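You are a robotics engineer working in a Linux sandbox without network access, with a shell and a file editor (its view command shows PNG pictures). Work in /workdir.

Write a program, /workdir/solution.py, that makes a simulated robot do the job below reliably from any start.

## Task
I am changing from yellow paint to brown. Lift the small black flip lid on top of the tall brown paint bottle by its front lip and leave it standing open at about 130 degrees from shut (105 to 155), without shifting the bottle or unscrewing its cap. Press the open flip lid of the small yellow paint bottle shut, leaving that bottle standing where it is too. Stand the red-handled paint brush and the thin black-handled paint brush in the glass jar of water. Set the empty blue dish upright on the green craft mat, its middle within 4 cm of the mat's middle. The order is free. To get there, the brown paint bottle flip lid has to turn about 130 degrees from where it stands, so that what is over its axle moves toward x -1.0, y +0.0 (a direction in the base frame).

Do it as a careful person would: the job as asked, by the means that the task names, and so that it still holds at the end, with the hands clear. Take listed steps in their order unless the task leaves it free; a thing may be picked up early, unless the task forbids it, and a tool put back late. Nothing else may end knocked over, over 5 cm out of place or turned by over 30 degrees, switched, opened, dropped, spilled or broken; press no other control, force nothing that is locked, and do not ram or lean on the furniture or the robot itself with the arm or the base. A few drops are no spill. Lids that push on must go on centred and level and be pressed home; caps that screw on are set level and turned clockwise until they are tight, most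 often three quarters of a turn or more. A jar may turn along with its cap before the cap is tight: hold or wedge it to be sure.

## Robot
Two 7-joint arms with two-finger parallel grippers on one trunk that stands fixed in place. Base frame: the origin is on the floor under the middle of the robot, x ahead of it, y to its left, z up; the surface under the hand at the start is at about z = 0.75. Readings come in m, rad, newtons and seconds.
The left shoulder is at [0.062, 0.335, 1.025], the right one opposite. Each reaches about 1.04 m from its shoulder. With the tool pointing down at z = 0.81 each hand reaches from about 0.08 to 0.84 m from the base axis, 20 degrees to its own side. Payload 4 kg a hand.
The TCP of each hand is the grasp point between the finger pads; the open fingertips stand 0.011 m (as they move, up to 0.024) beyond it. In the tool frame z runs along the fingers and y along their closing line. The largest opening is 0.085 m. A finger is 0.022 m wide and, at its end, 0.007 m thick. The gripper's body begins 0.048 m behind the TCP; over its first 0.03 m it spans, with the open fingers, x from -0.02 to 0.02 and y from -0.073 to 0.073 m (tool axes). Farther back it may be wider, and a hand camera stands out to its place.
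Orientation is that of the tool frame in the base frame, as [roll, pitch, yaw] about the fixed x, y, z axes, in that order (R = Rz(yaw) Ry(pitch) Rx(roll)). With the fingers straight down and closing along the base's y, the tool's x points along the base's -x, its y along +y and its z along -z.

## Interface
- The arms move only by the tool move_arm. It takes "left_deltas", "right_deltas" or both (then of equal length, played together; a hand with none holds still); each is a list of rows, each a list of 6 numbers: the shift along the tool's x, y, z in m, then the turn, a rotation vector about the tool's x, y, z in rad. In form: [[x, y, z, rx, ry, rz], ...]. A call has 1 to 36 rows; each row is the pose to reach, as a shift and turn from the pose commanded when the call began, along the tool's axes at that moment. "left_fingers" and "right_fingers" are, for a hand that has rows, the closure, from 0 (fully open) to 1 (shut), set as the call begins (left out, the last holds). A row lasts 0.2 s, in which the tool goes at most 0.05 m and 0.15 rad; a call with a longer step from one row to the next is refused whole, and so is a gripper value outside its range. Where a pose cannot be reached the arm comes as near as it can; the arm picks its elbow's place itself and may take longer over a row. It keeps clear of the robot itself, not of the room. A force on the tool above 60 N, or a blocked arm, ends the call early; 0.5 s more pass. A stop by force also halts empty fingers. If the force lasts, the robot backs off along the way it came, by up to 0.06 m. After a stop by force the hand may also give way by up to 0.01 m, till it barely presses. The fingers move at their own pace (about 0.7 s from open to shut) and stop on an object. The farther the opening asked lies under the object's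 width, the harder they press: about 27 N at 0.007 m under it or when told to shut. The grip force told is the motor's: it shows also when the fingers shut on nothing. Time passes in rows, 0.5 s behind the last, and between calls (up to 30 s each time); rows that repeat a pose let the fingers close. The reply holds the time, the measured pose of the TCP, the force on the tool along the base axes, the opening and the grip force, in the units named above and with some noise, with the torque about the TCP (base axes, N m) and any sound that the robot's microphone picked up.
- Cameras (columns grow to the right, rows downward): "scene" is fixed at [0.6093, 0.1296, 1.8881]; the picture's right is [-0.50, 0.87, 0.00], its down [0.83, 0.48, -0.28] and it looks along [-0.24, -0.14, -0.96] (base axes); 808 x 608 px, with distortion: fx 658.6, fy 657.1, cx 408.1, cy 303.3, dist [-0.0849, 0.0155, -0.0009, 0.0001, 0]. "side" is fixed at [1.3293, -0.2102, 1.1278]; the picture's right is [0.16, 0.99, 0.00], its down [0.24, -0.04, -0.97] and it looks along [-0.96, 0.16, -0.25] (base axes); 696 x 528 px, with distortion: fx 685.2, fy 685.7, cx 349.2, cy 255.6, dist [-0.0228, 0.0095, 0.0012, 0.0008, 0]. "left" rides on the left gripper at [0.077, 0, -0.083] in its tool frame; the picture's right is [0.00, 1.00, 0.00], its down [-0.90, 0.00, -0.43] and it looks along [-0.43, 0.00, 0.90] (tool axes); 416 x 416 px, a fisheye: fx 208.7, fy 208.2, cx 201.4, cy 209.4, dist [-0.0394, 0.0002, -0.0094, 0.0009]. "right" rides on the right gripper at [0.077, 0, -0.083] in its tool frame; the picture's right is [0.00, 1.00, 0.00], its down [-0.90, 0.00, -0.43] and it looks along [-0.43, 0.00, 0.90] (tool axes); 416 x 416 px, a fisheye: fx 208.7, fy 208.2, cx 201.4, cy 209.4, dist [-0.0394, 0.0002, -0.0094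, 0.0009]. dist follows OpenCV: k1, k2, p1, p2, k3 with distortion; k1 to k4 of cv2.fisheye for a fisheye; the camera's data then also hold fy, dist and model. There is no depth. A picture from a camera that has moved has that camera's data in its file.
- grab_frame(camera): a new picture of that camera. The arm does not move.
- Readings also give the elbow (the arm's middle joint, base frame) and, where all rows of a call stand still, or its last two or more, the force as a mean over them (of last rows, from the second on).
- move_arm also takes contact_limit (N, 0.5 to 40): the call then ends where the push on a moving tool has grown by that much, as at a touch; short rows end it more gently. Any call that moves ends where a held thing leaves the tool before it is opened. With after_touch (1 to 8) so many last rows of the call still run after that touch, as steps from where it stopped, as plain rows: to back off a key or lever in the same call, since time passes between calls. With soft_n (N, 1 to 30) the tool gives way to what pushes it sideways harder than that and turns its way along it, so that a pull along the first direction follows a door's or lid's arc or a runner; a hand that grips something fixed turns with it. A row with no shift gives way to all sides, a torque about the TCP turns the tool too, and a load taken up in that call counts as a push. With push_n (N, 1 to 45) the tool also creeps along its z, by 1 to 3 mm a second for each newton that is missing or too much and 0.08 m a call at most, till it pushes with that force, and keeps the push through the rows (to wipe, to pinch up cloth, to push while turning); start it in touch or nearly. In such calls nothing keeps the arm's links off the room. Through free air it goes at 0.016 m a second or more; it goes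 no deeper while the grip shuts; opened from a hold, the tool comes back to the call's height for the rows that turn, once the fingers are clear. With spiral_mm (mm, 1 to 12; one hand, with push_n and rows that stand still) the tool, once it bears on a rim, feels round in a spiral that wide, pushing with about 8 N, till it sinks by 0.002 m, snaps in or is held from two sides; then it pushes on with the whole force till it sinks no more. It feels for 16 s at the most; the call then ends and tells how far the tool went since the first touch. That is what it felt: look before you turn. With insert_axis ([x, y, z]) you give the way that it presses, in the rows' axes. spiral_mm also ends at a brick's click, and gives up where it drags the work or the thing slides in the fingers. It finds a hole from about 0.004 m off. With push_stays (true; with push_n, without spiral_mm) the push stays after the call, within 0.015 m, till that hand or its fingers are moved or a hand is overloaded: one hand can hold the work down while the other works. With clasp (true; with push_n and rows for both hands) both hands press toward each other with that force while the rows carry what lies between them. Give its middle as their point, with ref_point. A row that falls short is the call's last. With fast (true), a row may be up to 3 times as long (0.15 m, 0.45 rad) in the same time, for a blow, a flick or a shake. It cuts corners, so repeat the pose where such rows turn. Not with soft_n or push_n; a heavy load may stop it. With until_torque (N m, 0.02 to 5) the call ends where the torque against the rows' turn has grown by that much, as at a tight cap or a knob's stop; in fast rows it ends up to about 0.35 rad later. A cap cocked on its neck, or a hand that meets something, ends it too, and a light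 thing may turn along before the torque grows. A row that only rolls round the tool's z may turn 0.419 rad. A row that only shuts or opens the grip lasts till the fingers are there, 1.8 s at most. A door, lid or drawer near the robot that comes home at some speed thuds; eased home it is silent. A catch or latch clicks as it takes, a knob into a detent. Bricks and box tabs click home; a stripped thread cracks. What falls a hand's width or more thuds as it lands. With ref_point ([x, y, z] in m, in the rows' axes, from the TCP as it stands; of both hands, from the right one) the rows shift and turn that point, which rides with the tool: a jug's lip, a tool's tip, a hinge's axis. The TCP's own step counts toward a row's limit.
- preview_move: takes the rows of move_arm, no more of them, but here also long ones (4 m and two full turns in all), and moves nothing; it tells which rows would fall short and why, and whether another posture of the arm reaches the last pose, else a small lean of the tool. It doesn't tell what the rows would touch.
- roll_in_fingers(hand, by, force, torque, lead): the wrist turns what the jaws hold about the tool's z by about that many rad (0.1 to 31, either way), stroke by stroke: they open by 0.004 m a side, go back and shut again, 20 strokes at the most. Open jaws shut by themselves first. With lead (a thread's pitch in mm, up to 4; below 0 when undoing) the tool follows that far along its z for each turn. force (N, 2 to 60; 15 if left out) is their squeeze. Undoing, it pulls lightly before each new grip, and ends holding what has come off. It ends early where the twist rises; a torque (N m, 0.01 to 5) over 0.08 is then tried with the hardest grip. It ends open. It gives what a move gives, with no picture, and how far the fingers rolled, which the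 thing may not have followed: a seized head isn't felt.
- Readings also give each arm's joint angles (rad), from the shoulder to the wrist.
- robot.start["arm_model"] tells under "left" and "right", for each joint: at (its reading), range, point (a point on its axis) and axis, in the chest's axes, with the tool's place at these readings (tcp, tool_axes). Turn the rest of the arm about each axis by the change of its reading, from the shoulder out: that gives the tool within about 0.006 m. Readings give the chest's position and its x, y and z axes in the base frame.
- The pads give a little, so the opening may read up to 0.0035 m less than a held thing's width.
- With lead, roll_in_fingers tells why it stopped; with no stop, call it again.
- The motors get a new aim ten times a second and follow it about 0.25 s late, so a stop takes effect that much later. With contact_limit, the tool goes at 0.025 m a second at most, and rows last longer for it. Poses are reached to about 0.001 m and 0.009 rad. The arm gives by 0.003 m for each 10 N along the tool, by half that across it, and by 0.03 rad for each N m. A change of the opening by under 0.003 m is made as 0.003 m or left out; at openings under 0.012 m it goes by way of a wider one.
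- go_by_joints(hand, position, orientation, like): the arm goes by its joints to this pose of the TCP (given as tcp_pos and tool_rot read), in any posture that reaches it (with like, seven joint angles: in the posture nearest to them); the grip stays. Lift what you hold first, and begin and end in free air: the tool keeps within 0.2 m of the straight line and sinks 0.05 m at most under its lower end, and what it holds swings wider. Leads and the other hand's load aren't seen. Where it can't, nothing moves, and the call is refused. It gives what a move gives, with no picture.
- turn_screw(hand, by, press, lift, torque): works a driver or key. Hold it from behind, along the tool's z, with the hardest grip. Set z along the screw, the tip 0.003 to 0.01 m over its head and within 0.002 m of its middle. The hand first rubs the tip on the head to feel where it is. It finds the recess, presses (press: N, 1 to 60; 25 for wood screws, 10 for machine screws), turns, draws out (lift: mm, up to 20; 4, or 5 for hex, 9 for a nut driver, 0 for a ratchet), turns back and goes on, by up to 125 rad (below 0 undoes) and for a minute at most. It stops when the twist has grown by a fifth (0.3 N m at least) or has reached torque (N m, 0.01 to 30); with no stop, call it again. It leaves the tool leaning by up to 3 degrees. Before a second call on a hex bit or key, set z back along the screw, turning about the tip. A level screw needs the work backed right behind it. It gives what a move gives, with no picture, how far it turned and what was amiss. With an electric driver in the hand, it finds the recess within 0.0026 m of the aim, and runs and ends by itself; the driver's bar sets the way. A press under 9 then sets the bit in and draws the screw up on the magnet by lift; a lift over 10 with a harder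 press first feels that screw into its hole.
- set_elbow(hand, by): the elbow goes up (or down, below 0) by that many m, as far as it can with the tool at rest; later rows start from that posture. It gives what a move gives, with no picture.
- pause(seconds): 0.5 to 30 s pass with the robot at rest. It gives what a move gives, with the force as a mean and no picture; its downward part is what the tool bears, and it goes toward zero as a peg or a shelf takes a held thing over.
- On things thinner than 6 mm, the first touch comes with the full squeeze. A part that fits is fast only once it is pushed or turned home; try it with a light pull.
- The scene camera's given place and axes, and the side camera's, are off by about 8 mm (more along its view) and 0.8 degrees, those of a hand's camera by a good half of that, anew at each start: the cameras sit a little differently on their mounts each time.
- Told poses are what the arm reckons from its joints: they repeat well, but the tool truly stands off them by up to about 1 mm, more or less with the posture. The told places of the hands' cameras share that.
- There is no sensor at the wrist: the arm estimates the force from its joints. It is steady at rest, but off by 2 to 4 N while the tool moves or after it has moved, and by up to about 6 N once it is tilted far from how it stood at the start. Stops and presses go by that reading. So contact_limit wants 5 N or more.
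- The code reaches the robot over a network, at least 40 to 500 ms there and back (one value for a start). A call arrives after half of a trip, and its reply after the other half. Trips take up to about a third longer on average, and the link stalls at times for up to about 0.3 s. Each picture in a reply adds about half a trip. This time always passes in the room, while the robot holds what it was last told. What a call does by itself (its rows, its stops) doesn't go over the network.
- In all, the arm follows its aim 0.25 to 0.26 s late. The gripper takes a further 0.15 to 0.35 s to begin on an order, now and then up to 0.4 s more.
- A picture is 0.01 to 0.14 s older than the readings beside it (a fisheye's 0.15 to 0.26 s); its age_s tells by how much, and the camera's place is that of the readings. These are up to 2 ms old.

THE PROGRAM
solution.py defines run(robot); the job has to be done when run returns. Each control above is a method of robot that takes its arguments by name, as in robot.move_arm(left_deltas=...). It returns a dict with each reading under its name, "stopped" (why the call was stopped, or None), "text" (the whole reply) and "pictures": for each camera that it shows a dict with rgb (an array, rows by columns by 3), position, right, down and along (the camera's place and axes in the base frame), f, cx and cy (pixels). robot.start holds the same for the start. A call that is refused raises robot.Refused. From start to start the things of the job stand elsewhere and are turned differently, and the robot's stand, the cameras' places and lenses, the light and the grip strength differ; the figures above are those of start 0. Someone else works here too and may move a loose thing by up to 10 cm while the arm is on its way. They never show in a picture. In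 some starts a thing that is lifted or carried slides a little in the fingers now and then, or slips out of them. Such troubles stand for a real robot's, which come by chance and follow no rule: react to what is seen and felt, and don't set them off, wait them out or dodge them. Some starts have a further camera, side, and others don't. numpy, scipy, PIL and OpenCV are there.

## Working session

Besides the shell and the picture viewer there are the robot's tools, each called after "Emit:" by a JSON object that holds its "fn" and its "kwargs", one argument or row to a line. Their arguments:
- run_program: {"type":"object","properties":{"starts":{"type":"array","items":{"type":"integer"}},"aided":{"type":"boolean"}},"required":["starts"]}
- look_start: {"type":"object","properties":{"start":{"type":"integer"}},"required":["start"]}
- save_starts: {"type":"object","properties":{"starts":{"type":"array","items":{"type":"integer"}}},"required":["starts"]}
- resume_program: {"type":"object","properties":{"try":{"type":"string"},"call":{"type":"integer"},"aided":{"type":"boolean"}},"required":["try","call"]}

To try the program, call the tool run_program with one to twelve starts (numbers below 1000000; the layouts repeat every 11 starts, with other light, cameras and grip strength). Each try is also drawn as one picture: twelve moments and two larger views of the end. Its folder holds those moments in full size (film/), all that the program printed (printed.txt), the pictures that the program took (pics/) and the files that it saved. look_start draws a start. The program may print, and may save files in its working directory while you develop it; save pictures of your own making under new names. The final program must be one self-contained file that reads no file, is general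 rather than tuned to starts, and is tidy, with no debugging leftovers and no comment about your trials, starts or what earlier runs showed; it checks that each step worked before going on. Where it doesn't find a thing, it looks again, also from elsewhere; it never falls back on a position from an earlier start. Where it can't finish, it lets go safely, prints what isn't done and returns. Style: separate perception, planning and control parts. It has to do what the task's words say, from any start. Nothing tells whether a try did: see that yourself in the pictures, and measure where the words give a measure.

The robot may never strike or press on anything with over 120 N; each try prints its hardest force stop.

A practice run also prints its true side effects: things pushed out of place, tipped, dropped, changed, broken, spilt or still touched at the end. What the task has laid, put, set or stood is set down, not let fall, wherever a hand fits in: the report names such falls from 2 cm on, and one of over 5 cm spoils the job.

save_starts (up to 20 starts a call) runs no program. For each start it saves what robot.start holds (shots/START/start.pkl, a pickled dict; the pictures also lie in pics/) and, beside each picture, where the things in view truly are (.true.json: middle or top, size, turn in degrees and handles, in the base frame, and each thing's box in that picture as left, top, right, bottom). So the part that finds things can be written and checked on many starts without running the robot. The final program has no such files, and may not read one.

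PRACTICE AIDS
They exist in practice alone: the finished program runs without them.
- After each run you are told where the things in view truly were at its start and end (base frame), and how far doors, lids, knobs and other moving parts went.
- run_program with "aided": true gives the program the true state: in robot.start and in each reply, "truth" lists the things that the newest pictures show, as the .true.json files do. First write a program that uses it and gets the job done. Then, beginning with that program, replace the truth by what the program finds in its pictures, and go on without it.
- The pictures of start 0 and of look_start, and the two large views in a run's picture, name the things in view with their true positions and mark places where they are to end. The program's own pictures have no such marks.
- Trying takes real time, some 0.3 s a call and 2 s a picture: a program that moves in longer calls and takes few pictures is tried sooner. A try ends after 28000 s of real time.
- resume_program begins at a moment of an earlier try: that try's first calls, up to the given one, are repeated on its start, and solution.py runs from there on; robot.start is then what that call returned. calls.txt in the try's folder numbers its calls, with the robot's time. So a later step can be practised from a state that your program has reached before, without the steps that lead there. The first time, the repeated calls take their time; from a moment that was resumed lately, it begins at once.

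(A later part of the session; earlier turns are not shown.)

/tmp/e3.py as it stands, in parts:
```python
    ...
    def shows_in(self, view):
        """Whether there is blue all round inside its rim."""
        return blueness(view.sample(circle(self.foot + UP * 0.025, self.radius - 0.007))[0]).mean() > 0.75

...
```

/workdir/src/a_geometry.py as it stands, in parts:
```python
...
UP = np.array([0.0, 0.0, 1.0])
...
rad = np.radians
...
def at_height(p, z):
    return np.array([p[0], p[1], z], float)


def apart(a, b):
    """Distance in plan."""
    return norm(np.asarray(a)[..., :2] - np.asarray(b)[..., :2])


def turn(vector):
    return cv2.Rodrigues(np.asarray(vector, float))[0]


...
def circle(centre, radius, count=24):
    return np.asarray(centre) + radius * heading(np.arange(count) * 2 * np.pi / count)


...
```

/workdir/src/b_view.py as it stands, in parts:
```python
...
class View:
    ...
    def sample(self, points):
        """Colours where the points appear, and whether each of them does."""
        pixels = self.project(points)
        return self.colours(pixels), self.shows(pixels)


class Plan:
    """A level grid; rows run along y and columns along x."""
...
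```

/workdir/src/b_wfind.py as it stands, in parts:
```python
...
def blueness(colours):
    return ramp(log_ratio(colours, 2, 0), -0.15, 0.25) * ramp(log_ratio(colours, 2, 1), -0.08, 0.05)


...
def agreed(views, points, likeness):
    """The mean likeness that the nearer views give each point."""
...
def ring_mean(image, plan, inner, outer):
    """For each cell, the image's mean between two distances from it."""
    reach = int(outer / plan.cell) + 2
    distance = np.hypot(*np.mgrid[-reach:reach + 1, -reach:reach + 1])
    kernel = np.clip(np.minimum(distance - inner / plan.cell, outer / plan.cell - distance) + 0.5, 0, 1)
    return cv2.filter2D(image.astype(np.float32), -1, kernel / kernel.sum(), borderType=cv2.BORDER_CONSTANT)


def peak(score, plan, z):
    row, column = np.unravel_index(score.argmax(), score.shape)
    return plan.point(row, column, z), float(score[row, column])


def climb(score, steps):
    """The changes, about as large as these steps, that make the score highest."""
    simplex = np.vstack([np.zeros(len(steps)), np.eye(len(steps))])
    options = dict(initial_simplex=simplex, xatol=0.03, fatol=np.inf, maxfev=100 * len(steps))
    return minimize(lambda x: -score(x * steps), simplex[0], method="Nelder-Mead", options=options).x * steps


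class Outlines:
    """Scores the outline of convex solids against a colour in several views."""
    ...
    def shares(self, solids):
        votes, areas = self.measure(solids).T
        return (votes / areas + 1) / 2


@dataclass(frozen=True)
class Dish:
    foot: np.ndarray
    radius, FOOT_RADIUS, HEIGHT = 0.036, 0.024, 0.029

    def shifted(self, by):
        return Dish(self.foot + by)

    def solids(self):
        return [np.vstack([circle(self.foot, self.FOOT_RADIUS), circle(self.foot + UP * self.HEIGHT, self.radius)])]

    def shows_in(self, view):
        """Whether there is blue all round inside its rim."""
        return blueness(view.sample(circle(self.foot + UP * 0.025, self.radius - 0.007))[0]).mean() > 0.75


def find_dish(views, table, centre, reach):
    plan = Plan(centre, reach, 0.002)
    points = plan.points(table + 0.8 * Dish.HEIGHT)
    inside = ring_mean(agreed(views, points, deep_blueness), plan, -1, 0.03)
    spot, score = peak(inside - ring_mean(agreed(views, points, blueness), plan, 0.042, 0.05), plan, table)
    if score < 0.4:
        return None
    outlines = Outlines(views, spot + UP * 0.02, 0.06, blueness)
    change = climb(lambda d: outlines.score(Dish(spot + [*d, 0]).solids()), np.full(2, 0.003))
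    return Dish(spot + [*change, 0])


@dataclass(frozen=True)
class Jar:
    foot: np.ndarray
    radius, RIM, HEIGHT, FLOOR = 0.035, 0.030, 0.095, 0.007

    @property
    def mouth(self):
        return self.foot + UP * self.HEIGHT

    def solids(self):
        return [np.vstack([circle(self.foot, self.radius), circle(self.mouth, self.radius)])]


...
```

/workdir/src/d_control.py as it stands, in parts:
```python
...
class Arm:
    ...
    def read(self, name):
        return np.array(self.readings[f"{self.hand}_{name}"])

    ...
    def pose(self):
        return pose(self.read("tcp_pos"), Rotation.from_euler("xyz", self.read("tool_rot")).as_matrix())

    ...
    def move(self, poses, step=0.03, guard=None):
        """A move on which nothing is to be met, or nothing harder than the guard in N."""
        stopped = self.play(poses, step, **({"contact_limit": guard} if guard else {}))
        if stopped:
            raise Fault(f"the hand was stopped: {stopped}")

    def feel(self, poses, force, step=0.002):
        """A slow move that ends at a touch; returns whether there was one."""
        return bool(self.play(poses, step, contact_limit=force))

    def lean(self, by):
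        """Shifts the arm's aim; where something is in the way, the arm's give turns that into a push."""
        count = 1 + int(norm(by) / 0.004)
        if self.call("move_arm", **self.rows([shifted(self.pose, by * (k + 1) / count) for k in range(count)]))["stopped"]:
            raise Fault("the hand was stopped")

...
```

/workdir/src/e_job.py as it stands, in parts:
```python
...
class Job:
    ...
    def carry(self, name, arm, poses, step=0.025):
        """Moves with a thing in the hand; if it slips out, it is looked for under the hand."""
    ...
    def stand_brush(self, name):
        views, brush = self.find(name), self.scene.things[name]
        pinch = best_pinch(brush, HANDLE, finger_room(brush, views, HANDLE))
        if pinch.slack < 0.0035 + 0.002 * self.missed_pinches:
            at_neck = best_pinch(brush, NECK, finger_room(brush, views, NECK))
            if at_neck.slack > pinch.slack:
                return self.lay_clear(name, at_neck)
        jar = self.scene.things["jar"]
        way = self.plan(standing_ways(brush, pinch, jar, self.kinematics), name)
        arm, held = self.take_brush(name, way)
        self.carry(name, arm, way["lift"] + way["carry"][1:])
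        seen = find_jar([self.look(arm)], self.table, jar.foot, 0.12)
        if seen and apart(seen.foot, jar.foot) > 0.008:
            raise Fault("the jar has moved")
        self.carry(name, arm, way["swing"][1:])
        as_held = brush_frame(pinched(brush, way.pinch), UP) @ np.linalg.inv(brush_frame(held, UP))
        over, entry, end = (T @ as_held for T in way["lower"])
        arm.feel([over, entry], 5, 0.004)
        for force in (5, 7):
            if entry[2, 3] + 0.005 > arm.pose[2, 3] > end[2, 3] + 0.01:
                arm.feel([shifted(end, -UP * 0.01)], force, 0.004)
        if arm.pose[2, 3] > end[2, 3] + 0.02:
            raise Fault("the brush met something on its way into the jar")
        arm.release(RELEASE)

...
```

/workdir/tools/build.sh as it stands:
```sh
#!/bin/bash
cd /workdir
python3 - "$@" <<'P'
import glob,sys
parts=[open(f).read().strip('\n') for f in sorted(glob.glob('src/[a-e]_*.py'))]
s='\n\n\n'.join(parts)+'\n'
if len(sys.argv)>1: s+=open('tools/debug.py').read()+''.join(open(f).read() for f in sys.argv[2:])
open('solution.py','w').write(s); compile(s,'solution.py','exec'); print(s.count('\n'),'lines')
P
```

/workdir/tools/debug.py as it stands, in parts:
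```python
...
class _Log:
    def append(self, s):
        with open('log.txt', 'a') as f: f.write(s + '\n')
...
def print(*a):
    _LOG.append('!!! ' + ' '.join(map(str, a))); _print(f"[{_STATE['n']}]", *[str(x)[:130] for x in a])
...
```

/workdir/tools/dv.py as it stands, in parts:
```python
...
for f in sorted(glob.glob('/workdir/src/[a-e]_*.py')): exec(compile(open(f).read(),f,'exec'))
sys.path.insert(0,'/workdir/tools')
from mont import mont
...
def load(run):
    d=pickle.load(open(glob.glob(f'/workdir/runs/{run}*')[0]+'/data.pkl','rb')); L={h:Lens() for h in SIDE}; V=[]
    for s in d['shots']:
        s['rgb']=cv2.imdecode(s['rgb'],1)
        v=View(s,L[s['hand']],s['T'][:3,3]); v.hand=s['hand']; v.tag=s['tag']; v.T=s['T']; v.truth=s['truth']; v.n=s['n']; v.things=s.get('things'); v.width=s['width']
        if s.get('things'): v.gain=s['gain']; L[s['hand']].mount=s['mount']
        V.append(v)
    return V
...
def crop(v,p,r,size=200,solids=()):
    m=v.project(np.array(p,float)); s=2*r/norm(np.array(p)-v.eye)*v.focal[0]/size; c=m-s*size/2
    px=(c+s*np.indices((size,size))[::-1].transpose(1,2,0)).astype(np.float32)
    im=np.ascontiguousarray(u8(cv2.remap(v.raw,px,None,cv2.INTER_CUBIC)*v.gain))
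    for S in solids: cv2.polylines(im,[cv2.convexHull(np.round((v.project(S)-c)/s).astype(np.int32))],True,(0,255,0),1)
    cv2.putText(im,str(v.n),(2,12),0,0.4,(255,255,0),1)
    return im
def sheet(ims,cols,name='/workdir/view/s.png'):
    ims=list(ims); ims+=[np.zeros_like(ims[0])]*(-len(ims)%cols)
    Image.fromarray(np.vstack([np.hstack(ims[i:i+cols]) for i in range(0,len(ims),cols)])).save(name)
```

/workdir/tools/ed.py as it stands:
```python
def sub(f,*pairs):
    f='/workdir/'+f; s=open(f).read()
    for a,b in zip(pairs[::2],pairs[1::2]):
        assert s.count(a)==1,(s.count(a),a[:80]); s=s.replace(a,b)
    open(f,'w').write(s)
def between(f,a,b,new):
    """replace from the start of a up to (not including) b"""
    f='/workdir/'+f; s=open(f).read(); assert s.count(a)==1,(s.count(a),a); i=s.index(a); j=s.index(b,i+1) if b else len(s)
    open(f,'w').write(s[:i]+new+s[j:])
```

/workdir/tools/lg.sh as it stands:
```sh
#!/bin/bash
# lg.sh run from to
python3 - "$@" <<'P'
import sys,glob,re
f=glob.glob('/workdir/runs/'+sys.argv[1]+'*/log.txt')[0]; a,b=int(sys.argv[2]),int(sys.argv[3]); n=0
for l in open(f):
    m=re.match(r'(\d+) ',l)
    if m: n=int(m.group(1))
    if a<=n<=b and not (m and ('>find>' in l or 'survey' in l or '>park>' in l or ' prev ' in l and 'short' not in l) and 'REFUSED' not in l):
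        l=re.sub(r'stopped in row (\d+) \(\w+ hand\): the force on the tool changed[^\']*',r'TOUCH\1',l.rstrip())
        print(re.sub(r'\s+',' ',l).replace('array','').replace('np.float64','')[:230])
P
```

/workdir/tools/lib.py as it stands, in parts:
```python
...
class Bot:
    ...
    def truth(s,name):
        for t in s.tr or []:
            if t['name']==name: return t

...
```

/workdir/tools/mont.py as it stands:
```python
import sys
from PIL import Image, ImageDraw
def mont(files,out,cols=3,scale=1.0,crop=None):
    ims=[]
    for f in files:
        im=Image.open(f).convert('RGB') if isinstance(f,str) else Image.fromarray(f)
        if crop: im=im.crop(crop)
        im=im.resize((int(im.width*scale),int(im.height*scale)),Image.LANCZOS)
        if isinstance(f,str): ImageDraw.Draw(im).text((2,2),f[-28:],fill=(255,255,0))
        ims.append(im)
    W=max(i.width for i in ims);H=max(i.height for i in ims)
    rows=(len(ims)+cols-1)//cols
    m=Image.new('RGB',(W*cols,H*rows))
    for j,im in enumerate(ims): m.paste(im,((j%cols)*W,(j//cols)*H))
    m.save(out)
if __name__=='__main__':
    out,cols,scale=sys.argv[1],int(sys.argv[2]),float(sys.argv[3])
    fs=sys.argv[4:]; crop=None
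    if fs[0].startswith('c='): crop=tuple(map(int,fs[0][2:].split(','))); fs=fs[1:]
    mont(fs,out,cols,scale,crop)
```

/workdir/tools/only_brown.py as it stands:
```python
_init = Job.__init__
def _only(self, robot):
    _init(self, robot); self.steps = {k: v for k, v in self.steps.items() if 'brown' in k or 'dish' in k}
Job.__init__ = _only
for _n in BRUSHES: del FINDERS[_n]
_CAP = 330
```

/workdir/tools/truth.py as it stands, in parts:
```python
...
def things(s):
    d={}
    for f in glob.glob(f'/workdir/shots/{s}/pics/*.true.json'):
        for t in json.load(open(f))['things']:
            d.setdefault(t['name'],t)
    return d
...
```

```bash
cd /workdir; python3 - <<'E'
import sys; sys.path.insert(0,'/workdir/tools')
from ed import *
sub('src/e_job.py','''        arm.feel([over, entry], 5, 0.004)
''','''        arm.move([over, entry], 0.004, guard=6)
''','if entry[2, 3] + 0.005 > arm.pose[2, 3] > end[2, 3] + 0.01:','if arm.pose[2, 3] > end[2, 3] + 0.01:')
E
tools/build.sh debug tools/only_brown.py
```

```text
1834 lines
```

Emit:
{"fn": "run_program", "kwargs": {
  "starts": [117,118,116,113],
  "aided": true
}}

```text
start 117: the program ran to its end; ended at 331 s after 205 calls; force stops 0; side effects: none; picture: runs/022_start117/film.png
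truly, at the start (base frame, m): brown paint bottle flip lid middle [0.537, 0.151, 0.9], turned to -0.0 degrees (shut 0.0, open 165.0); flat paint brush middle [0.564, -0.225, 0.754], turned -180.0 degrees; brush water jar middle [0.425, -0.285, 0.797], turned 90.0 degrees; round paint brush middle [0.679, -0.225, 0.754], turned -179.0 degrees; blue mixing dish middle [0.505, -0.195, 0.764], turned 90.0 degrees; green craft mat middle [0.403, 0.351, 0.751], turned 145.0 degrees; yellow paint bottle flip lid middle [0.403, -0.153, 0.855], turned to 100.0 degrees (shut 0.0, open 165.0); brown paint bottle cap middle [0.537, 0.151, 0.889], turned 90.0 degrees; white paint bottle flip lid middle [0.391, -0.195, 0.846], turned to -0.0 degrees (shut 0.0, open 165.0); white paint bottle cap middle [0.39, -0.195, 0.835], turned 75.0 degrees; yellow paint bottle cap middle [0.42, -0.15, 0.835], turned 100.0 degrees; brown paint bottle middle [0.537, 0.151, 0.821], turned 90.0 degrees; decoupage glue bottle flip lid middle [0.596, 0.16, 0.842], turned to -0.0 degrees (shut 0.0, open 165.0); loaded glue stick middle [0.237, 0.061, 0.881], slid to 0.0 (shut 0.0, open 0.055); decoupage glue bottle cap middle [0.595, 0.16, 0.832], turned 98.0 degrees; white paper strip middle [0.432, 0.202, 0.75], its own corners [[0.448, 0.188, 0.75], [0.452, 0.192, 0.75], [0.412, 0.211, 0.75], [0.412, 0.211, 0.75]], 100% lying open
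truly, at the end (base frame, m): brown paint bottle flip lid middle [0.512, 0.152, 0.906], turned to 126.0 degrees (shut 0.0, open 165.0); flat paint brush middle [0.564, -0.225, 0.754], turned -180.0 degrees; brush water jar middle [0.425, -0.285, 0.797], turned 90.0 degrees; round paint brush middle [0.679, -0.225, 0.754], turned -179.0 degrees; blue mixing dish middle [0.403, 0.351, 0.766], turned 94.0 degrees; green craft mat middle [0.403, 0.351, 0.751], turned 145.0 degrees; yellow paint bottle flip lid middle [0.403, -0.153, 0.855], turned to 100.0 degrees (shut 0.0, open 165.0); heat tool plug middle [0.312, -0.398, 0.789], turned 90.0 degrees; heat tool switch middle [0.485, -0.489, 0.803], slid to 0.0 (shut 0.0, open 0.006); craft heat tool middle [0.489, -0.461, 0.776], turned 82.0 degrees; glue gun plug middle [0.312, -0.302, 0.789], turned 90.0 degrees
truly, parts that move: brown paint bottle flip lid turns from 0 (shut) to 165 (open) degrees: -0 at the start, -0 to 126 on the way, 126 at the end; yellow paint bottle flip lid turns from 0 (shut) to 165 (open) degrees: 100 at the start, 100 to 100 on the way, 100 at the end; white paint bottle flip lid turns from 0 (shut) to 165 (open) degrees: -0 at the start, -0 to -0 on the way, -0 at the end; decoupage glue bottle flip lid turns from 0 (shut) to 165 (open) degrees: -0 at the start, -0 to -0 on the way, -0 at the end; loaded glue stick slides from 0 (shut) to 55 (open) mm: 0 at the start, 0 to 0 on the way, 0 at the end; glue gun trigger turns from 0 (shut) to 20 (open) degrees: -0 at the start, -0 to -0 on the way, -0 at the end; heat tool switch slides from 0 (shut) to 6 (open) mm: 0 at the start, 0 to 0 on the way, 0 at the end; fairy light switch slides from 0 (shut) to 6 (open) mm: 0 at the start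, 0 to 0 on the way, 0 at the end
[205] The job is done.
[205] real 310 cpu 43

start 118: the program ran to its end; ended at 533 s after 317 calls; force stops 0; side effects: none; picture: runs/022_start118/film.png
truly, at the start (base frame, m): brown paint bottle flip lid middle [0.587, 0.051, 0.9], turned to -0.0 degrees (shut 0.0, open 165.0); flat paint brush middle [0.614, -0.325, 0.754], turned -180.0 degrees; brush water jar middle [0.475, -0.385, 0.797], turned 90.0 degrees; round paint brush middle [0.729, -0.325, 0.754], turned -179.0 degrees; blue mixing dish middle [0.555, -0.295, 0.764], turned 90.0 degrees; green craft mat middle [0.453, 0.251, 0.751], turned 145.0 degrees; yellow paint bottle flip lid middle [0.453, -0.253, 0.855], turned to 100.0 degrees (shut 0.0, open 165.0); white paint bottle flip lid middle [0.441, -0.295, 0.846], turned to -0.0 degrees (shut 0.0, open 165.0); white paint bottle cap middle [0.44, -0.295, 0.835], turned 75.0 degrees; yellow paint bottle cap middle [0.47, -0.25, 0.835], turned 100.0 degrees; brown paint bottle cap middle [0.587, 0.051, 0.889], turned 90.0 degrees; white paint bottle middle [0.44, -0.295, 0.794], turned 75.0 degrees; yellow paint bottle middle [0.47, -0.25, 0.794], turned 100.0 degrees; glue gun plug middle [0.362, -0.402, 0.789], turned 90.0 degrees; loaded glue stick middle [0.287, -0.039, 0.881], slid to 0.0 (shut 0.0, open 0.055); brown paint bottle middle [0.587, 0.051, 0.821], turned 90.0 degrees
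truly, at the end (base frame, m): brown paint bottle flip lid middle [0.563, 0.052, 0.907], turned to 123.2 degrees (shut 0.0, open 165.0); flat paint brush middle [0.614, -0.325, 0.754], turned -180.0 degrees; brush water jar middle [0.475, -0.385, 0.797], turned 90.0 degrees; round paint brush middle [0.729, -0.325, 0.754], turned -179.0 degrees; blue mixing dish middle [0.469, 0.235, 0.766], turned 90.0 degrees; green craft mat middle [0.453, 0.251, 0.751], turned 145.0 degrees; yellow paint bottle flip lid middle [0.453, -0.253, 0.855], turned to 100.0 degrees (shut 0.0, open 165.0); heat tool plug middle [0.362, -0.498, 0.789], turned 90.0 degrees; glue gun plug middle [0.362, -0.402, 0.789], turned 90.0 degrees; heat tool switch middle [0.535, -0.589, 0.803], slid to 0.0 (shut 0.0, open 0.006); craft heat tool middle [0.539, -0.561, 0.776], turned 82.0 degrees; white paint bottle flip lid middle [0.441, -0.295, 0.846], turned to -0.0 degrees (shut 0.0, open 165.0); white paint bottle cap middle [0.44, -0.295, 0.835], turned 75.0 degrees
truly, parts that move: brown paint bottle flip lid turns from 0 (shut) to 165 (open) degrees: -0 at the start, -0 to 123.2 on the way, 123.2 at the end; yellow paint bottle flip lid turns from 0 (shut) to 165 (open) degrees: 100 at the start, 100 to 100 on the way, 100 at the end; white paint bottle flip lid turns from 0 (shut) to 165 (open) degrees: -0 at the start, -0 to -0 on the way, -0 at the end; loaded glue stick slides from 0 (shut) to 55 (open) mm: 0 at the start, 0 to 0 on the way, 0 at the end; decoupage glue bottle flip lid turns from 0 (shut) to 165 (open) degrees: -0 at the start, -0 to -0 on the way, -0 at the end; heat tool switch slides from 0 (shut) to 6 (open) mm: 0 at the start, 0 to 0 on the way, 0 at the end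; glue gun trigger turns from 0 (shut) to 20 (open) degrees: -0 at the start, -0 to -0 on the way, -0 at the end
[87] Trying to set the dish on the mat: what the hand held has slipped out
[125] Trying to set the dish on the mat: the dish has moved
[160] Trying to set the dish on the mat: the dish has moved
[317] The job is done.
[317] real 480 cpu 54

start 116: the program ran to its end; ended at 346 s after 206 calls; force stops 0; side effects: none; picture: runs/022_start116/film.png
truly, at the start (base frame, m): brown paint bottle flip lid middle [0.638, 0.1, 0.9], turned to -0.0 degrees (shut 0.0, open 165.0); flat paint brush middle [0.664, -0.275, 0.754], turned -180.0 degrees; brush water jar middle [0.525, -0.335, 0.797], turned 90.0 degrees; round paint brush middle [0.779, -0.275, 0.754], turned -179.0 degrees; blue mixing dish middle [0.605, -0.245, 0.764], turned 90.0 degrees; green craft mat middle [0.504, 0.3, 0.751], turned 145.0 degrees; yellow paint bottle flip lid middle [0.503, -0.203, 0.855], turned to 100.0 degrees (shut 0.0, open 165.0); loaded glue stick middle [0.337, 0.011, 0.881], slid to 0.0 (shut 0.0, open 0.055); brown paint bottle cap middle [0.637, 0.1, 0.889], turned 90.0 degrees; white paint bottle flip lid middle [0.49, -0.245, 0.846], turned to -0.0 degrees (shut 0.0, open 165.0); white paint bottle cap middle [0.49, -0.245, 0.835], turned 75.0 degrees; hot glue gun middle [0.354, -0.006, 0.827], turned 90.0 degrees; yellow paint bottle cap middle [0.52, -0.2, 0.835], turned 100.0 degrees; glue gun trigger middle [0.351, -0.004, 0.806], turned to -0.0 degrees (shut 0.0, open 20.0); brown paint bottle middle [0.637, 0.1, 0.821], turned 90.0 degrees; torn piece of paper wipe middle [0.477, 0.067, 0.757], its own corners [[0.525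, 0.054, 0.76], [0.501, 0.104, 0.754], [0.424, 0.077, 0.76], [0.46, 0.024, 0.759]], 70% lying open
truly, at the end (base frame, m): brown paint bottle flip lid middle [0.614, 0.101, 0.907], turned to 122.5 degrees (shut 0.0, open 165.0); flat paint brush middle [0.664, -0.275, 0.754], turned -180.0 degrees; brush water jar middle [0.525, -0.335, 0.797], turned 90.0 degrees; round paint brush middle [0.779, -0.275, 0.754], turned -179.0 degrees; blue mixing dish middle [0.502, 0.3, 0.766], turned 90.0 degrees; green craft mat middle [0.504, 0.3, 0.751], turned 145.0 degrees; yellow paint bottle flip lid middle [0.503, -0.203, 0.855], turned to 100.0 degrees (shut 0.0, open 165.0); heat tool plug middle [0.411, -0.448, 0.789], turned 90.0 degrees; glue gun plug middle [0.411, -0.352, 0.789], turned 90.0 degrees; heat tool switch middle [0.584, -0.54, 0.803], slid to 0.0 (shut 0.0, open 0.006)
truly, parts that move: brown paint bottle flip lid turns from 0 (shut) to 165 (open) degrees: -0 at the start, -0 to 122.5 on the way, 122.5 at the end; yellow paint bottle flip lid turns from 0 (shut) to 165 (open) degrees: 100 at the start, 100 to 100 on the way, 100 at the end; loaded glue stick slides from 0 (shut) to 55 (open) mm: 0 at the start, 0 to 0 on the way, 0 at the end; white paint bottle flip lid turns from 0 (shut) to 165 (open) degrees: -0 at the start, -0 to -0 on the way, -0 at the end; glue gun trigger turns from 0 (shut) to 20 (open) degrees: -0 at the start, -0 to -0 on the way, -0 at the end; glue gun switch slides from 0 (shut) to 5 (open) mm: -0 at the start, -0 to -0 on the way, -0 at the end; decoupage glue bottle flip lid turns from 0 (shut) to 165 (open) degrees: -0 at the start, -0 to -0 on the way, -0 at the end; heat tool switch slides from 0 (shut)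 to 6 (open) mm: 0 at the start, 0 to 0 on the way, 0 at the end
[206] The job is done.
[206] real 311 cpu 46

start 113: the program ran to its end; ended at 400 s after 244 calls; force stops 0; side effects: none; picture: runs/022_start113/film.png
truly, at the start (base frame, m): brown paint bottle flip lid middle [0.638, 0.1, 0.9], turned to -0.0 degrees (shut 0.0, open 165.0); flat paint brush middle [0.664, -0.275, 0.754], turned -180.0 degrees; brush water jar middle [0.546, -0.336, 0.797], turned -179.0 degrees; round paint brush middle [0.779, -0.275, 0.754], turned -179.0 degrees; blue mixing dish middle [0.605, -0.245, 0.764], turned 90.0 degrees; green craft mat middle [0.504, 0.3, 0.751], turned 145.0 degrees; yellow paint bottle flip lid middle [0.503, -0.203, 0.855], turned to 100.0 degrees (shut 0.0, open 165.0); loaded glue stick middle [0.337, 0.011, 0.881], slid to 0.0 (shut 0.0, open 0.055); brown paint bottle cap middle [0.637, 0.1, 0.889], turned 90.0 degrees; white paint bottle flip lid middle [0.49, -0.245, 0.846], turned to -0.0 degrees (shut 0.0, open 165.0); white paint bottle cap middle [0.49, -0.245, 0.835], turned 75.0 degrees; hot glue gun middle [0.354, -0.006, 0.827], turned 90.0 degrees; yellow paint bottle cap middle [0.52, -0.2, 0.835], turned 100.0 degrees; glue gun trigger middle [0.351, -0.004, 0.806], turned to -0.0 degrees (shut 0.0, open 20.0); brown paint bottle middle [0.637, 0.1, 0.821], turned 90.0 degrees; long crumpled foil scrap middle [0.408, 0.113, 0.752], turned 90.0 degrees
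truly, at the end (base frame, m): brown paint bottle flip lid middle [0.614, 0.098, 0.907], turned to 121.3 degrees (shut 0.0, open 165.0); flat paint brush middle [0.664, -0.275, 0.754], turned -180.0 degrees; brush water jar middle [0.546, -0.336, 0.797], turned -179.0 degrees; round paint brush middle [0.779, -0.275, 0.754], turned -179.0 degrees; blue mixing dish middle [0.503, 0.3, 0.766], turned 89.0 degrees; green craft mat middle [0.504, 0.3, 0.751], turned 145.0 degrees; yellow paint bottle flip lid middle [0.503, -0.203, 0.855], turned to 100.0 degrees (shut 0.0, open 165.0); heat tool plug middle [0.411, -0.448, 0.789], turned 90.0 degrees; glue gun plug middle [0.411, -0.352, 0.789], turned 90.0 degrees; heat tool switch middle [0.584, -0.54, 0.803], slid to 0.0 (shut 0.0, open 0.006)
truly, parts that move: brown paint bottle flip lid turns from 0 (shut) to 165 (open) degrees: -0 at the start, -0 to 121.3 on the way, 121.3 at the end; yellow paint bottle flip lid turns from 0 (shut) to 165 (open) degrees: 100 at the start, 100 to 100 on the way, 100 at the end; loaded glue stick slides from 0 (shut) to 55 (open) mm: 0 at the start, 0 to 0 on the way, 0 at the end; white paint bottle flip lid turns from 0 (shut) to 165 (open) degrees: -0 at the start, -0 to -0 on the way, -0 at the end; glue gun trigger turns from 0 (shut) to 20 (open) degrees: -0 at the start, -0 to -0 on the way, -0 at the end; glue gun switch slides from 0 (shut) to 5 (open) mm: -0 at the start, -0 to -0 on the way, -0 at the end; decoupage glue bottle flip lid turns from 0 (shut) to 165 (open) degrees: -0 at the start, -0 to -0 on the way, -0 at the end; heat tool switch slides from 0 (shut) to 6 (open) mm: 0 at the start, 0 to 0 on the way, 0 at the end
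[84] Trying to set the dish on the mat: the dish has moved
[244] The job is done.
[244] real 365 cpu 49
```

```bash
cd /workdir; tools/lg.sh 022_start118 78 205 | grep -v "withdraw\|>rise\|swing" | cut -c1-220; cat > /tmp/v2.py <<'E'
exec(open('/workdir/tools/dv.py').read())
V=load('022_start118'); ims=[]
for v in V:
    if v.tag.startswith('move_dish'):
        d=Dish(v.things['dish']['foot']); print(v.n,v.truth['blue mixing dish'],d.foot,d.shows_in(v)); ims.append(crop(v,d.foot+UP*0.02,0.09,320,d.solids()))
W=[v for v in V if 87<v.n<120 and apart(v.eye,v.truth['blue mixing dish']['centre'])<0.12][-4:]
ims+=[crop(v,v.truth['blue mixing dish']['centre'],0.09,320) for v in W]
sheet(ims,4)
E
python3 /tmp/v2.py
```

```text
81 t161 r move move_dish>begin>travel>move [ 0.5557 -0.2944 0.8782] F[0.1 1.1 0.7] w0.0853
82 t165 r move move_dish>move [ 0.5558 -0.2941 0.8088] F[-0.4 -0.8 1.6] w0.0853
85 t168 r move move_dish>move [ 0.5554 -0.2942 0.7781] F[ 0.6 -0.4 2.4] w0.0853
 HELD flat [35. 56. 24.] tilt 90
 HELD blue [-1. 0. 14.] tilt 0
86 t170 r move move_dish>take>grip [ 0.5554 -0.2945 0.7785] F[1.2 0.3 2.5] w0.0712
 TRUE blue ~ish [0.534, -0.164, 0.781] 51; yello~ish [0.566, -0.204, 0.764] 0
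87 t173 r move move_dish>carry>move [ 0.5302 -0.1561 0.8787] F[-0.5 0.9 0.2] w0.0603 ['stopped in row 11 (right hand): the held thing left the tool; the commanded pose is now the measured one']
!!! Trying to set the dish on the mat: what the hand held has slipped out
 # find mat {'foot': ([0.454 , 0.249 , 0.7506])} (0s)
 # find dish {'foot': ([ 0.532 , -0.1618, 0.7506])} (0s)
 # plan left cost 0.010 z0 [ 0. 0. -1.] end [0.454 0.249 0.851] z [ 0. 0. -1.] (1s)
122 t226 l move move_dish>begin>travel>move [ 0.5318 -0.163 0.8793] F[ 3.4 -1.4 1.2] w0.0853
123 t230 l move move_dish>move [ 0.5323 -0.1615 0.8084] F[ 2.9 -3.1 0.3] w0.0853
!!! Trying to set the dish on the mat: the dish has moved
 # find mat {'foot': ([0.454 , 0.249 , 0.7506])} (0s)
 # find dish {'foot': ([ 0.5322, -0.1621, 0.7506])} (0s)
 # plan right cost 0.010 z0 [ 0. 0. -1.] end [0.454 0.249 0.851] z [ 0. 0. -1.] (2s)
157 t279 r move move_dish>begin>travel>move [ 0.5318 -0.1627 0.8781] F[0.5 0.4 1.3] w0.0853
158 t282 r move move_dish>move [ 0.5317 -0.1627 0.8081] F[-0.2 -0.5 1.8] w0.0853
!!! Trying to set the dish on the mat: the dish has moved
 # find mat {'foot': ([0.454 , 0.249 , 0.7506])} (0s)
 # find dish {'foot': ([ 0.5323, -0.1619, 0.7506])} (0s)
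 # plan right cost 0.010 z0 [ 0. 0. -1.] end [0.454 0.249 0.851] z [ 0. 0. -1.] (1s)
193 t334 r move move_dish>begin>travel>move [ 0.5314 -0.1616 0.878 ] F[ 0.6 -0.3 1.3] w0.0853
194 t338 r move move_dish>move [ 0.5329 -0.1621 0.8087] F[0.9 1.2 0.9] w0.0853
197 t341 r move move_dish>move [ 0.5324 -0.1615 0.7785] F[ 0.1 -0.2 1.4] w0.0853
 TRUE blue ~ish [0.533, -0.165, 0.781] 51
 HELD blue [-2. -3. -2.] tilt 51
 HELD yello [-51. -20. 14.] tilt 0
198 t343 r move move_dish>take>grip [ 0.5324 -0.1615 0.7788] F[-0.1 0.5 2.2] w0.0699
 TRUE blue ~ish [0.451, 0.246, 0.805] 46
 HELD blue [ 0. -3. -2.] tilt 46
199 t348 r move move_dish>carry>move [0.4524 0.2481 0.803 ] F[ 0.5 0.7 -0.2] w0.0689
 TRUE blue ~ish [0.453, 0.247, 0.782] 46; yello~tag [0.545, 0.245, 0.758] 0
 HELD blue [-1. -2. -3.] tilt 46
200 t352 r move move_dish>feel [0.4538 0.2494 0.7791] F[0. 0.9 1.7] w0.0689 ["TOUCH16's line, as far along as "]
 TRUE blue ~ish [0.469, 0.235, 0.766] 0
201 t354 r move move_dish>release>grip [0.4538 0.2494 0.7791] F[0.5 1.1 1.6] w0.0853
84 {'name': 'blue mixing dish', 'centre': [0.555, -0.295, 0.764], 'size': [0.072, 0.07, 0.029], 'yaw': 90.0, 'tilt': 0, 'foot_top_z': [0.75, 0.779]} [ 0.5557 -0.2944  0.7506] True
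125 {'name': 'blue mixing dish', 'centre': [0.534, -0.164, 0.781], 'size': [0.072, 0.07, 0.029], 'yaw': 74.0, 'tilt': 51, 'foot_top_z': [0.733, 0.828]} [ 0.532  -0.1618  0.7506] False
160 {'name': 'blue mixing dish', 'centre': [0.534, -0.164, 0.781], 'size': [0.072, 0.07, 0.029], 'yaw': 74.0, 'tilt': 51, 'foot_top_z': [0.733, 0.828]} [ 0.5322 -0.1621  0.7506] False
196 {'name': 'blue mixing dish', 'centre': [0.534, -0.164, 0.781], 'size': [0.072, 0.07, 0.029], 'yaw': 74.0, 'tilt': 51, 'foot_top_z': [0.733, 0.828]} [ 0.5323 -0.1619  0.7506] True
```

View /workdir/view/s.png

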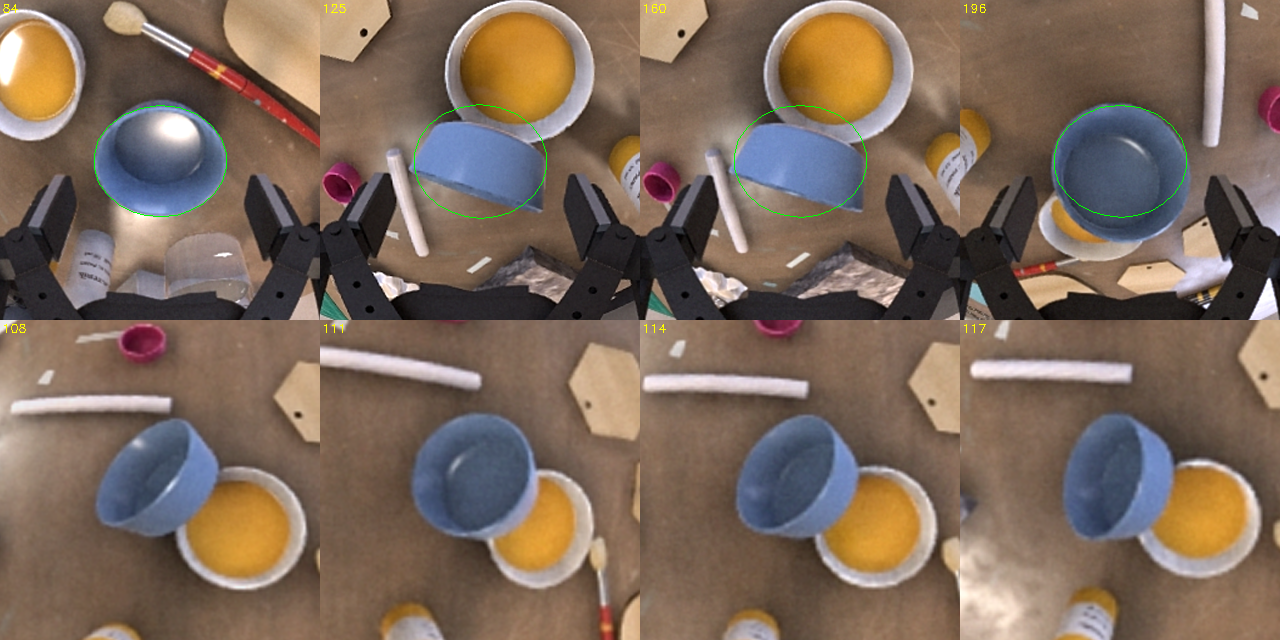

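```bash
cd /workdir; cat > /tmp/e4.py <<'E'
import sys; sys.path.insert(0,'/workdir/tools')
from ed import *
between('src/b_wfind.py','@dataclass(frozen=True)\nclass Dish','@dataclass(frozen=True)\nclass Jar','''@dataclass(frozen=True)
class Dish:
    """The dish; its opening leans from the vertical by tilt, toward the bearing lean."""
    foot: np.ndarray
    tilt: float = 0.0
    lean: float = 0.0
    radius, FOOT_RADIUS, HEIGHT = 0.036, 0.028, 0.029

    def shifted(self, by):
        return replace(self, foot=self.foot + by)

    def ring(self, height, radius, count=24):
        return carry(pose(self.foot, turn([0, 0, self.lean]) @ turn([0, self.tilt, 0])), circle(UP * height, radius, count))

    def solids(self):
        return [np.vstack([self.ring(0, self.FOOT_RADIUS), self.ring(self.HEIGHT, self.radius)])]

    def placed(self, point):
        """The dish moved so that its middle is over the point and its lowest part level with it."""
        corners = self.solids()[0]
        return self.shifted(point - at_height(corners.mean(0), corners[:, 2].min()))

    def shows_in(self, view):
        """Whether there is blue all round inside its rim."""
        return blueness(view.sample(self.ring(0.025, self.radius - 0.007))[0]).mean() > 0.75


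def find_dish(views, table, centre, reach):
    """The dish upright or, if that fits plainly better, tipped or overturned."""
    plan = Plan(centre, reach, 0.002)
    points = plan.points(table + 0.8 * Dish.HEIGHT)
    inside = ring_mean(agreed(views, points, deep_blueness), plan, -1, 0.03)
    spot, score = peak(inside - ring_mean(agreed(views, points, blueness), plan, 0.042, 0.05), plan, table)
    if score < 0.4:
        return None
    outlines = Outlines([view for view in views if apart(view.eye, spot) < 0.3], spot + UP * 0.02, 0.06, blueness)

    def fitted(tilt, lean, freedom):
        def changed(d):
            d = np.r_[d, 0, 0, 0]
            tipped = Dish(spot, np.arccos(np.cos(tilt + d[2])), lean + d[3] + np.pi * (np.sin(tilt + d[2]) < 0))
            return tipped.placed(spot + [d[0], d[1], abs(d[4])])

        return changed(climb(lambda d: outlines.score(changed(d).solids()), np.array([0.003, 0.003, 0.2, 0.3, 0.002])[:freedom]))

    def fit(dish):
        return outlines.score(dish.solids())

    upright = fitted(0, 0, 2)
    if not outlines.crops or outlines.shares(upright.solids()).mean() > 0.99:
        return upright
    tipped = [fitted(tilt, lean, 5) for tilt in rad([50, 125]) for lean in rad(np.arange(0, 360, 90))]
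    other = max([fitted(np.pi, 0, 2)] + tipped, key=fit)
    return other if other.tilt > rad(15) and fit(other) > 1.04 * fit(upright) else upright


''')
E
python3 /tmp/e4.py; cat > /tmp/d1.py <<'E'
exec(open('/workdir/tools/dv.py').read())
src=open('/workdir/src/b_wfind.py').read(); src=src[src.index('def find_dish'):src.index('@dataclass(frozen=True)\nclass Jar')]
exec(src.replace('def find_dish','def fd').replace('> 0.99','> 2').replace('return other if','return (upright, other, fit(other)/fit(upright), outlines.shares(upright.solids()).mean(), outlines.shares(other.solids()).mean(), [(round(np.degrees(t.tilt)),round(fit(t)/fit(other),3)) for t in tipped]) #'))
for run in sys.argv[1:]:
    V=load(run); W=[v for v in V if 'dish_is_on_mat>find' in v.tag and 'survey' not in v.tag]; seen=set()
    for i in range(0,len(W)-3,4):
        G=W[i:i+4]; t=G[-1].truth['blue mixing dish']; key=tuple(np.round(t['centre'],2))
        if key in seen or apart(G[2].eye,t['centre'])>0.06: continue
        seen.add(key); t0=time.time(); r=fd(G,0.7503,G[2].eye,0.2)
        if r is None: print(run,G[0].n,None); continue
        u,o,ratio,su,so,all_=r; d=o if ratio>1.04 and o.tilt>rad(15) else u
        print(run[4:],G[0].n,'true tilt',t['tilt'],'| other tilt %.0f ratio %.3f shares %.3f %.3f'%(np.degrees(o.tilt),ratio,su,so),'err',((d.solids()[0].mean(0)-t['centre'])*1000).round(),'%.0fs'%(time.time()-t0),all_ if t['tilt']>5 else '')
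E
python3 /tmp/d1.py $(cd runs; ls -d 022* 019* 018* 016*)
```

```text
start101 124 true tilt 0 | other tilt 0 ratio 1.003 shares 0.985 0.981 err [-0.  0.  1.] 1s 
start101 151 true tilt 0 | other tilt 2 ratio 1.033 shares 0.990 0.985 err [-0. -0. -1.] 1s 
start102 124 true tilt 0 | other tilt 0 ratio 1.001 shares 0.984 0.980 err [ 0. -0.  1.] 1s 
start102 151 true tilt 0 | other tilt 1 ratio 1.044 shares 0.992 0.986 err [-0. -0. -1.] 1s 
start103 168 true tilt 0 | other tilt 1 ratio 1.001 shares 0.988 0.986 err [-0.  0.  1.] 1s 
start103 195 true tilt 0 | other tilt 2 ratio 1.034 shares 0.993 0.988 err [ 0.  1. -1.] 1s 
start58 124 true tilt 0 | other tilt 0 ratio 1.008 shares 0.984 0.978 err [ 1. -1.  1.] 1s 
start58 151 true tilt 0 | other tilt 1 ratio 1.036 shares 0.986 0.982 err [ 0.  0. -1.] 1s 
start102 124 true tilt 0 | other tilt 1 ratio 1.004 shares 0.985 0.981 err [-0.  0.  1.] 1s 
start102 151 true tilt 0 | other tilt 1 ratio 1.040 shares 0.992 0.986 err [-1. -0. -1.] 1s 
start104 124 true tilt 0 | other tilt 1 ratio 1.001 shares 0.977 0.976 err [-0. -0.  1.] 1s 
start104 151 true tilt 0 | other tilt 1 ratio 1.034 shares 0.984 0.979 err [ 1. -0. -1.] 1s 
start109 124 true tilt 0 | other tilt 0 ratio 1.002 shares 0.981 0.977 err [0. 0. 1.] 1s 
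start109 151 true tilt 0 | other tilt 3 ratio 1.045 shares 0.987 0.983 err [ 0. -0. -1.] 1s 
start113 124 true tilt 0 | other tilt 0 ratio 1.000 shares 0.976 0.976 err [-0.  1.  1.] 1s 
start113 163 true tilt 0 | other tilt 0 ratio 1.000 shares 0.970 0.969 err [-0.  1.  1.] 1s 
start113 190 true tilt 0 | other tilt 2 ratio 1.025 shares 0.986 0.982 err [ 0.  0. -1.] 1s 
start114 124 true tilt 0 | other tilt 0 ratio 1.003 shares 0.988 0.984 err [-0. -0.  1.] 1s 
start114 151 true tilt 0 | other tilt 3 ratio 1.049 shares 0.992 0.985 err [-0. -0. -1.] 1s 
start115 124 true tilt 0 | other tilt 1 ratio 1.005 shares 0.986 0.981 err [-0. -0.  1.] 1s 
start115 151 true tilt 0 | other tilt 1 ratio 1.038 shares 0.988 0.983 err [ 1. -1. -1.] 1s 
start116 124 true tilt 0 | other tilt 1 ratio 1.002 shares 0.986 0.983 err [-1. -0.  1.] 1s 
start116 151 true tilt 0 | other tilt 1 ratio 1.044 shares 0.984 0.977 err [-1.  0. -1.] 1s 
start117 124 true tilt 0 | other tilt 1 ratio 1.000 shares 0.984 0.982 err [ 1. -0.  1.] 1s 
start117 151 true tilt 0 | other tilt 2 ratio 1.039 shares 0.983 0.979 err [-0. -0. -1.] 1s 
start118 124 true tilt 0 | other tilt 0 ratio 1.000 shares 0.970 0.970 err [0. 1. 1.] 1s 
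start118 151 true tilt 0 | other tilt 1 ratio 1.028 shares 0.982 0.979 err [-0.  0. -1.] 1s 
start113 68 true tilt 0 | other tilt 0 ratio 1.001 shares 0.978 0.978 err [0. 1. 1.] 1s 
start113 104 true tilt 0 | other tilt 0 ratio 1.000 shares 0.967 0.966 err [-0.  0.  1.] 1s 
start113 132 true tilt 0 | other tilt 1 ratio 1.022 shares 0.985 0.978 err [-0. -0. -1.] 1s 
start116 68 true tilt 0 | other tilt 1 ratio 1.001 shares 0.986 0.983 err [-0. -0.  1.] 1s 
start116 96 true tilt 0 | other tilt 0 ratio 1.044 shares 0.984 0.980 err [-0.  1. -1.] 1s 
start117 68 true tilt 0 | other tilt 1 ratio 1.001 shares 0.984 0.982 err [1. 0. 1.] 1s 
start117 96 true tilt 0 | other tilt 1 ratio 1.043 shares 0.982 0.976 err [ 1. -1. -1.] 1s 
start118 68 true tilt 0 | other tilt 1 ratio 1.000 shares 0.971 0.970 err [1. 0. 1.] 1s 
start118 108 true tilt 51 | other tilt 53 ratio 1.127 shares 0.880 0.972 err [-0.  0.  1.] 1s [(30, np.float64(0.891)), (53, np.float64(1.0)), (54, np.float64(0.999)), (31, np.float64(0.891)), (151, np.float64(0.911)), (157, np.float64(0.894)), (157, np.float64(0.908)), (135, np.float64(0.907))]
start118 207 true tilt 0 | other tilt 3 ratio 1.023 shares 0.986 0.977 err [-0.  1. -1.] 1s 
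```

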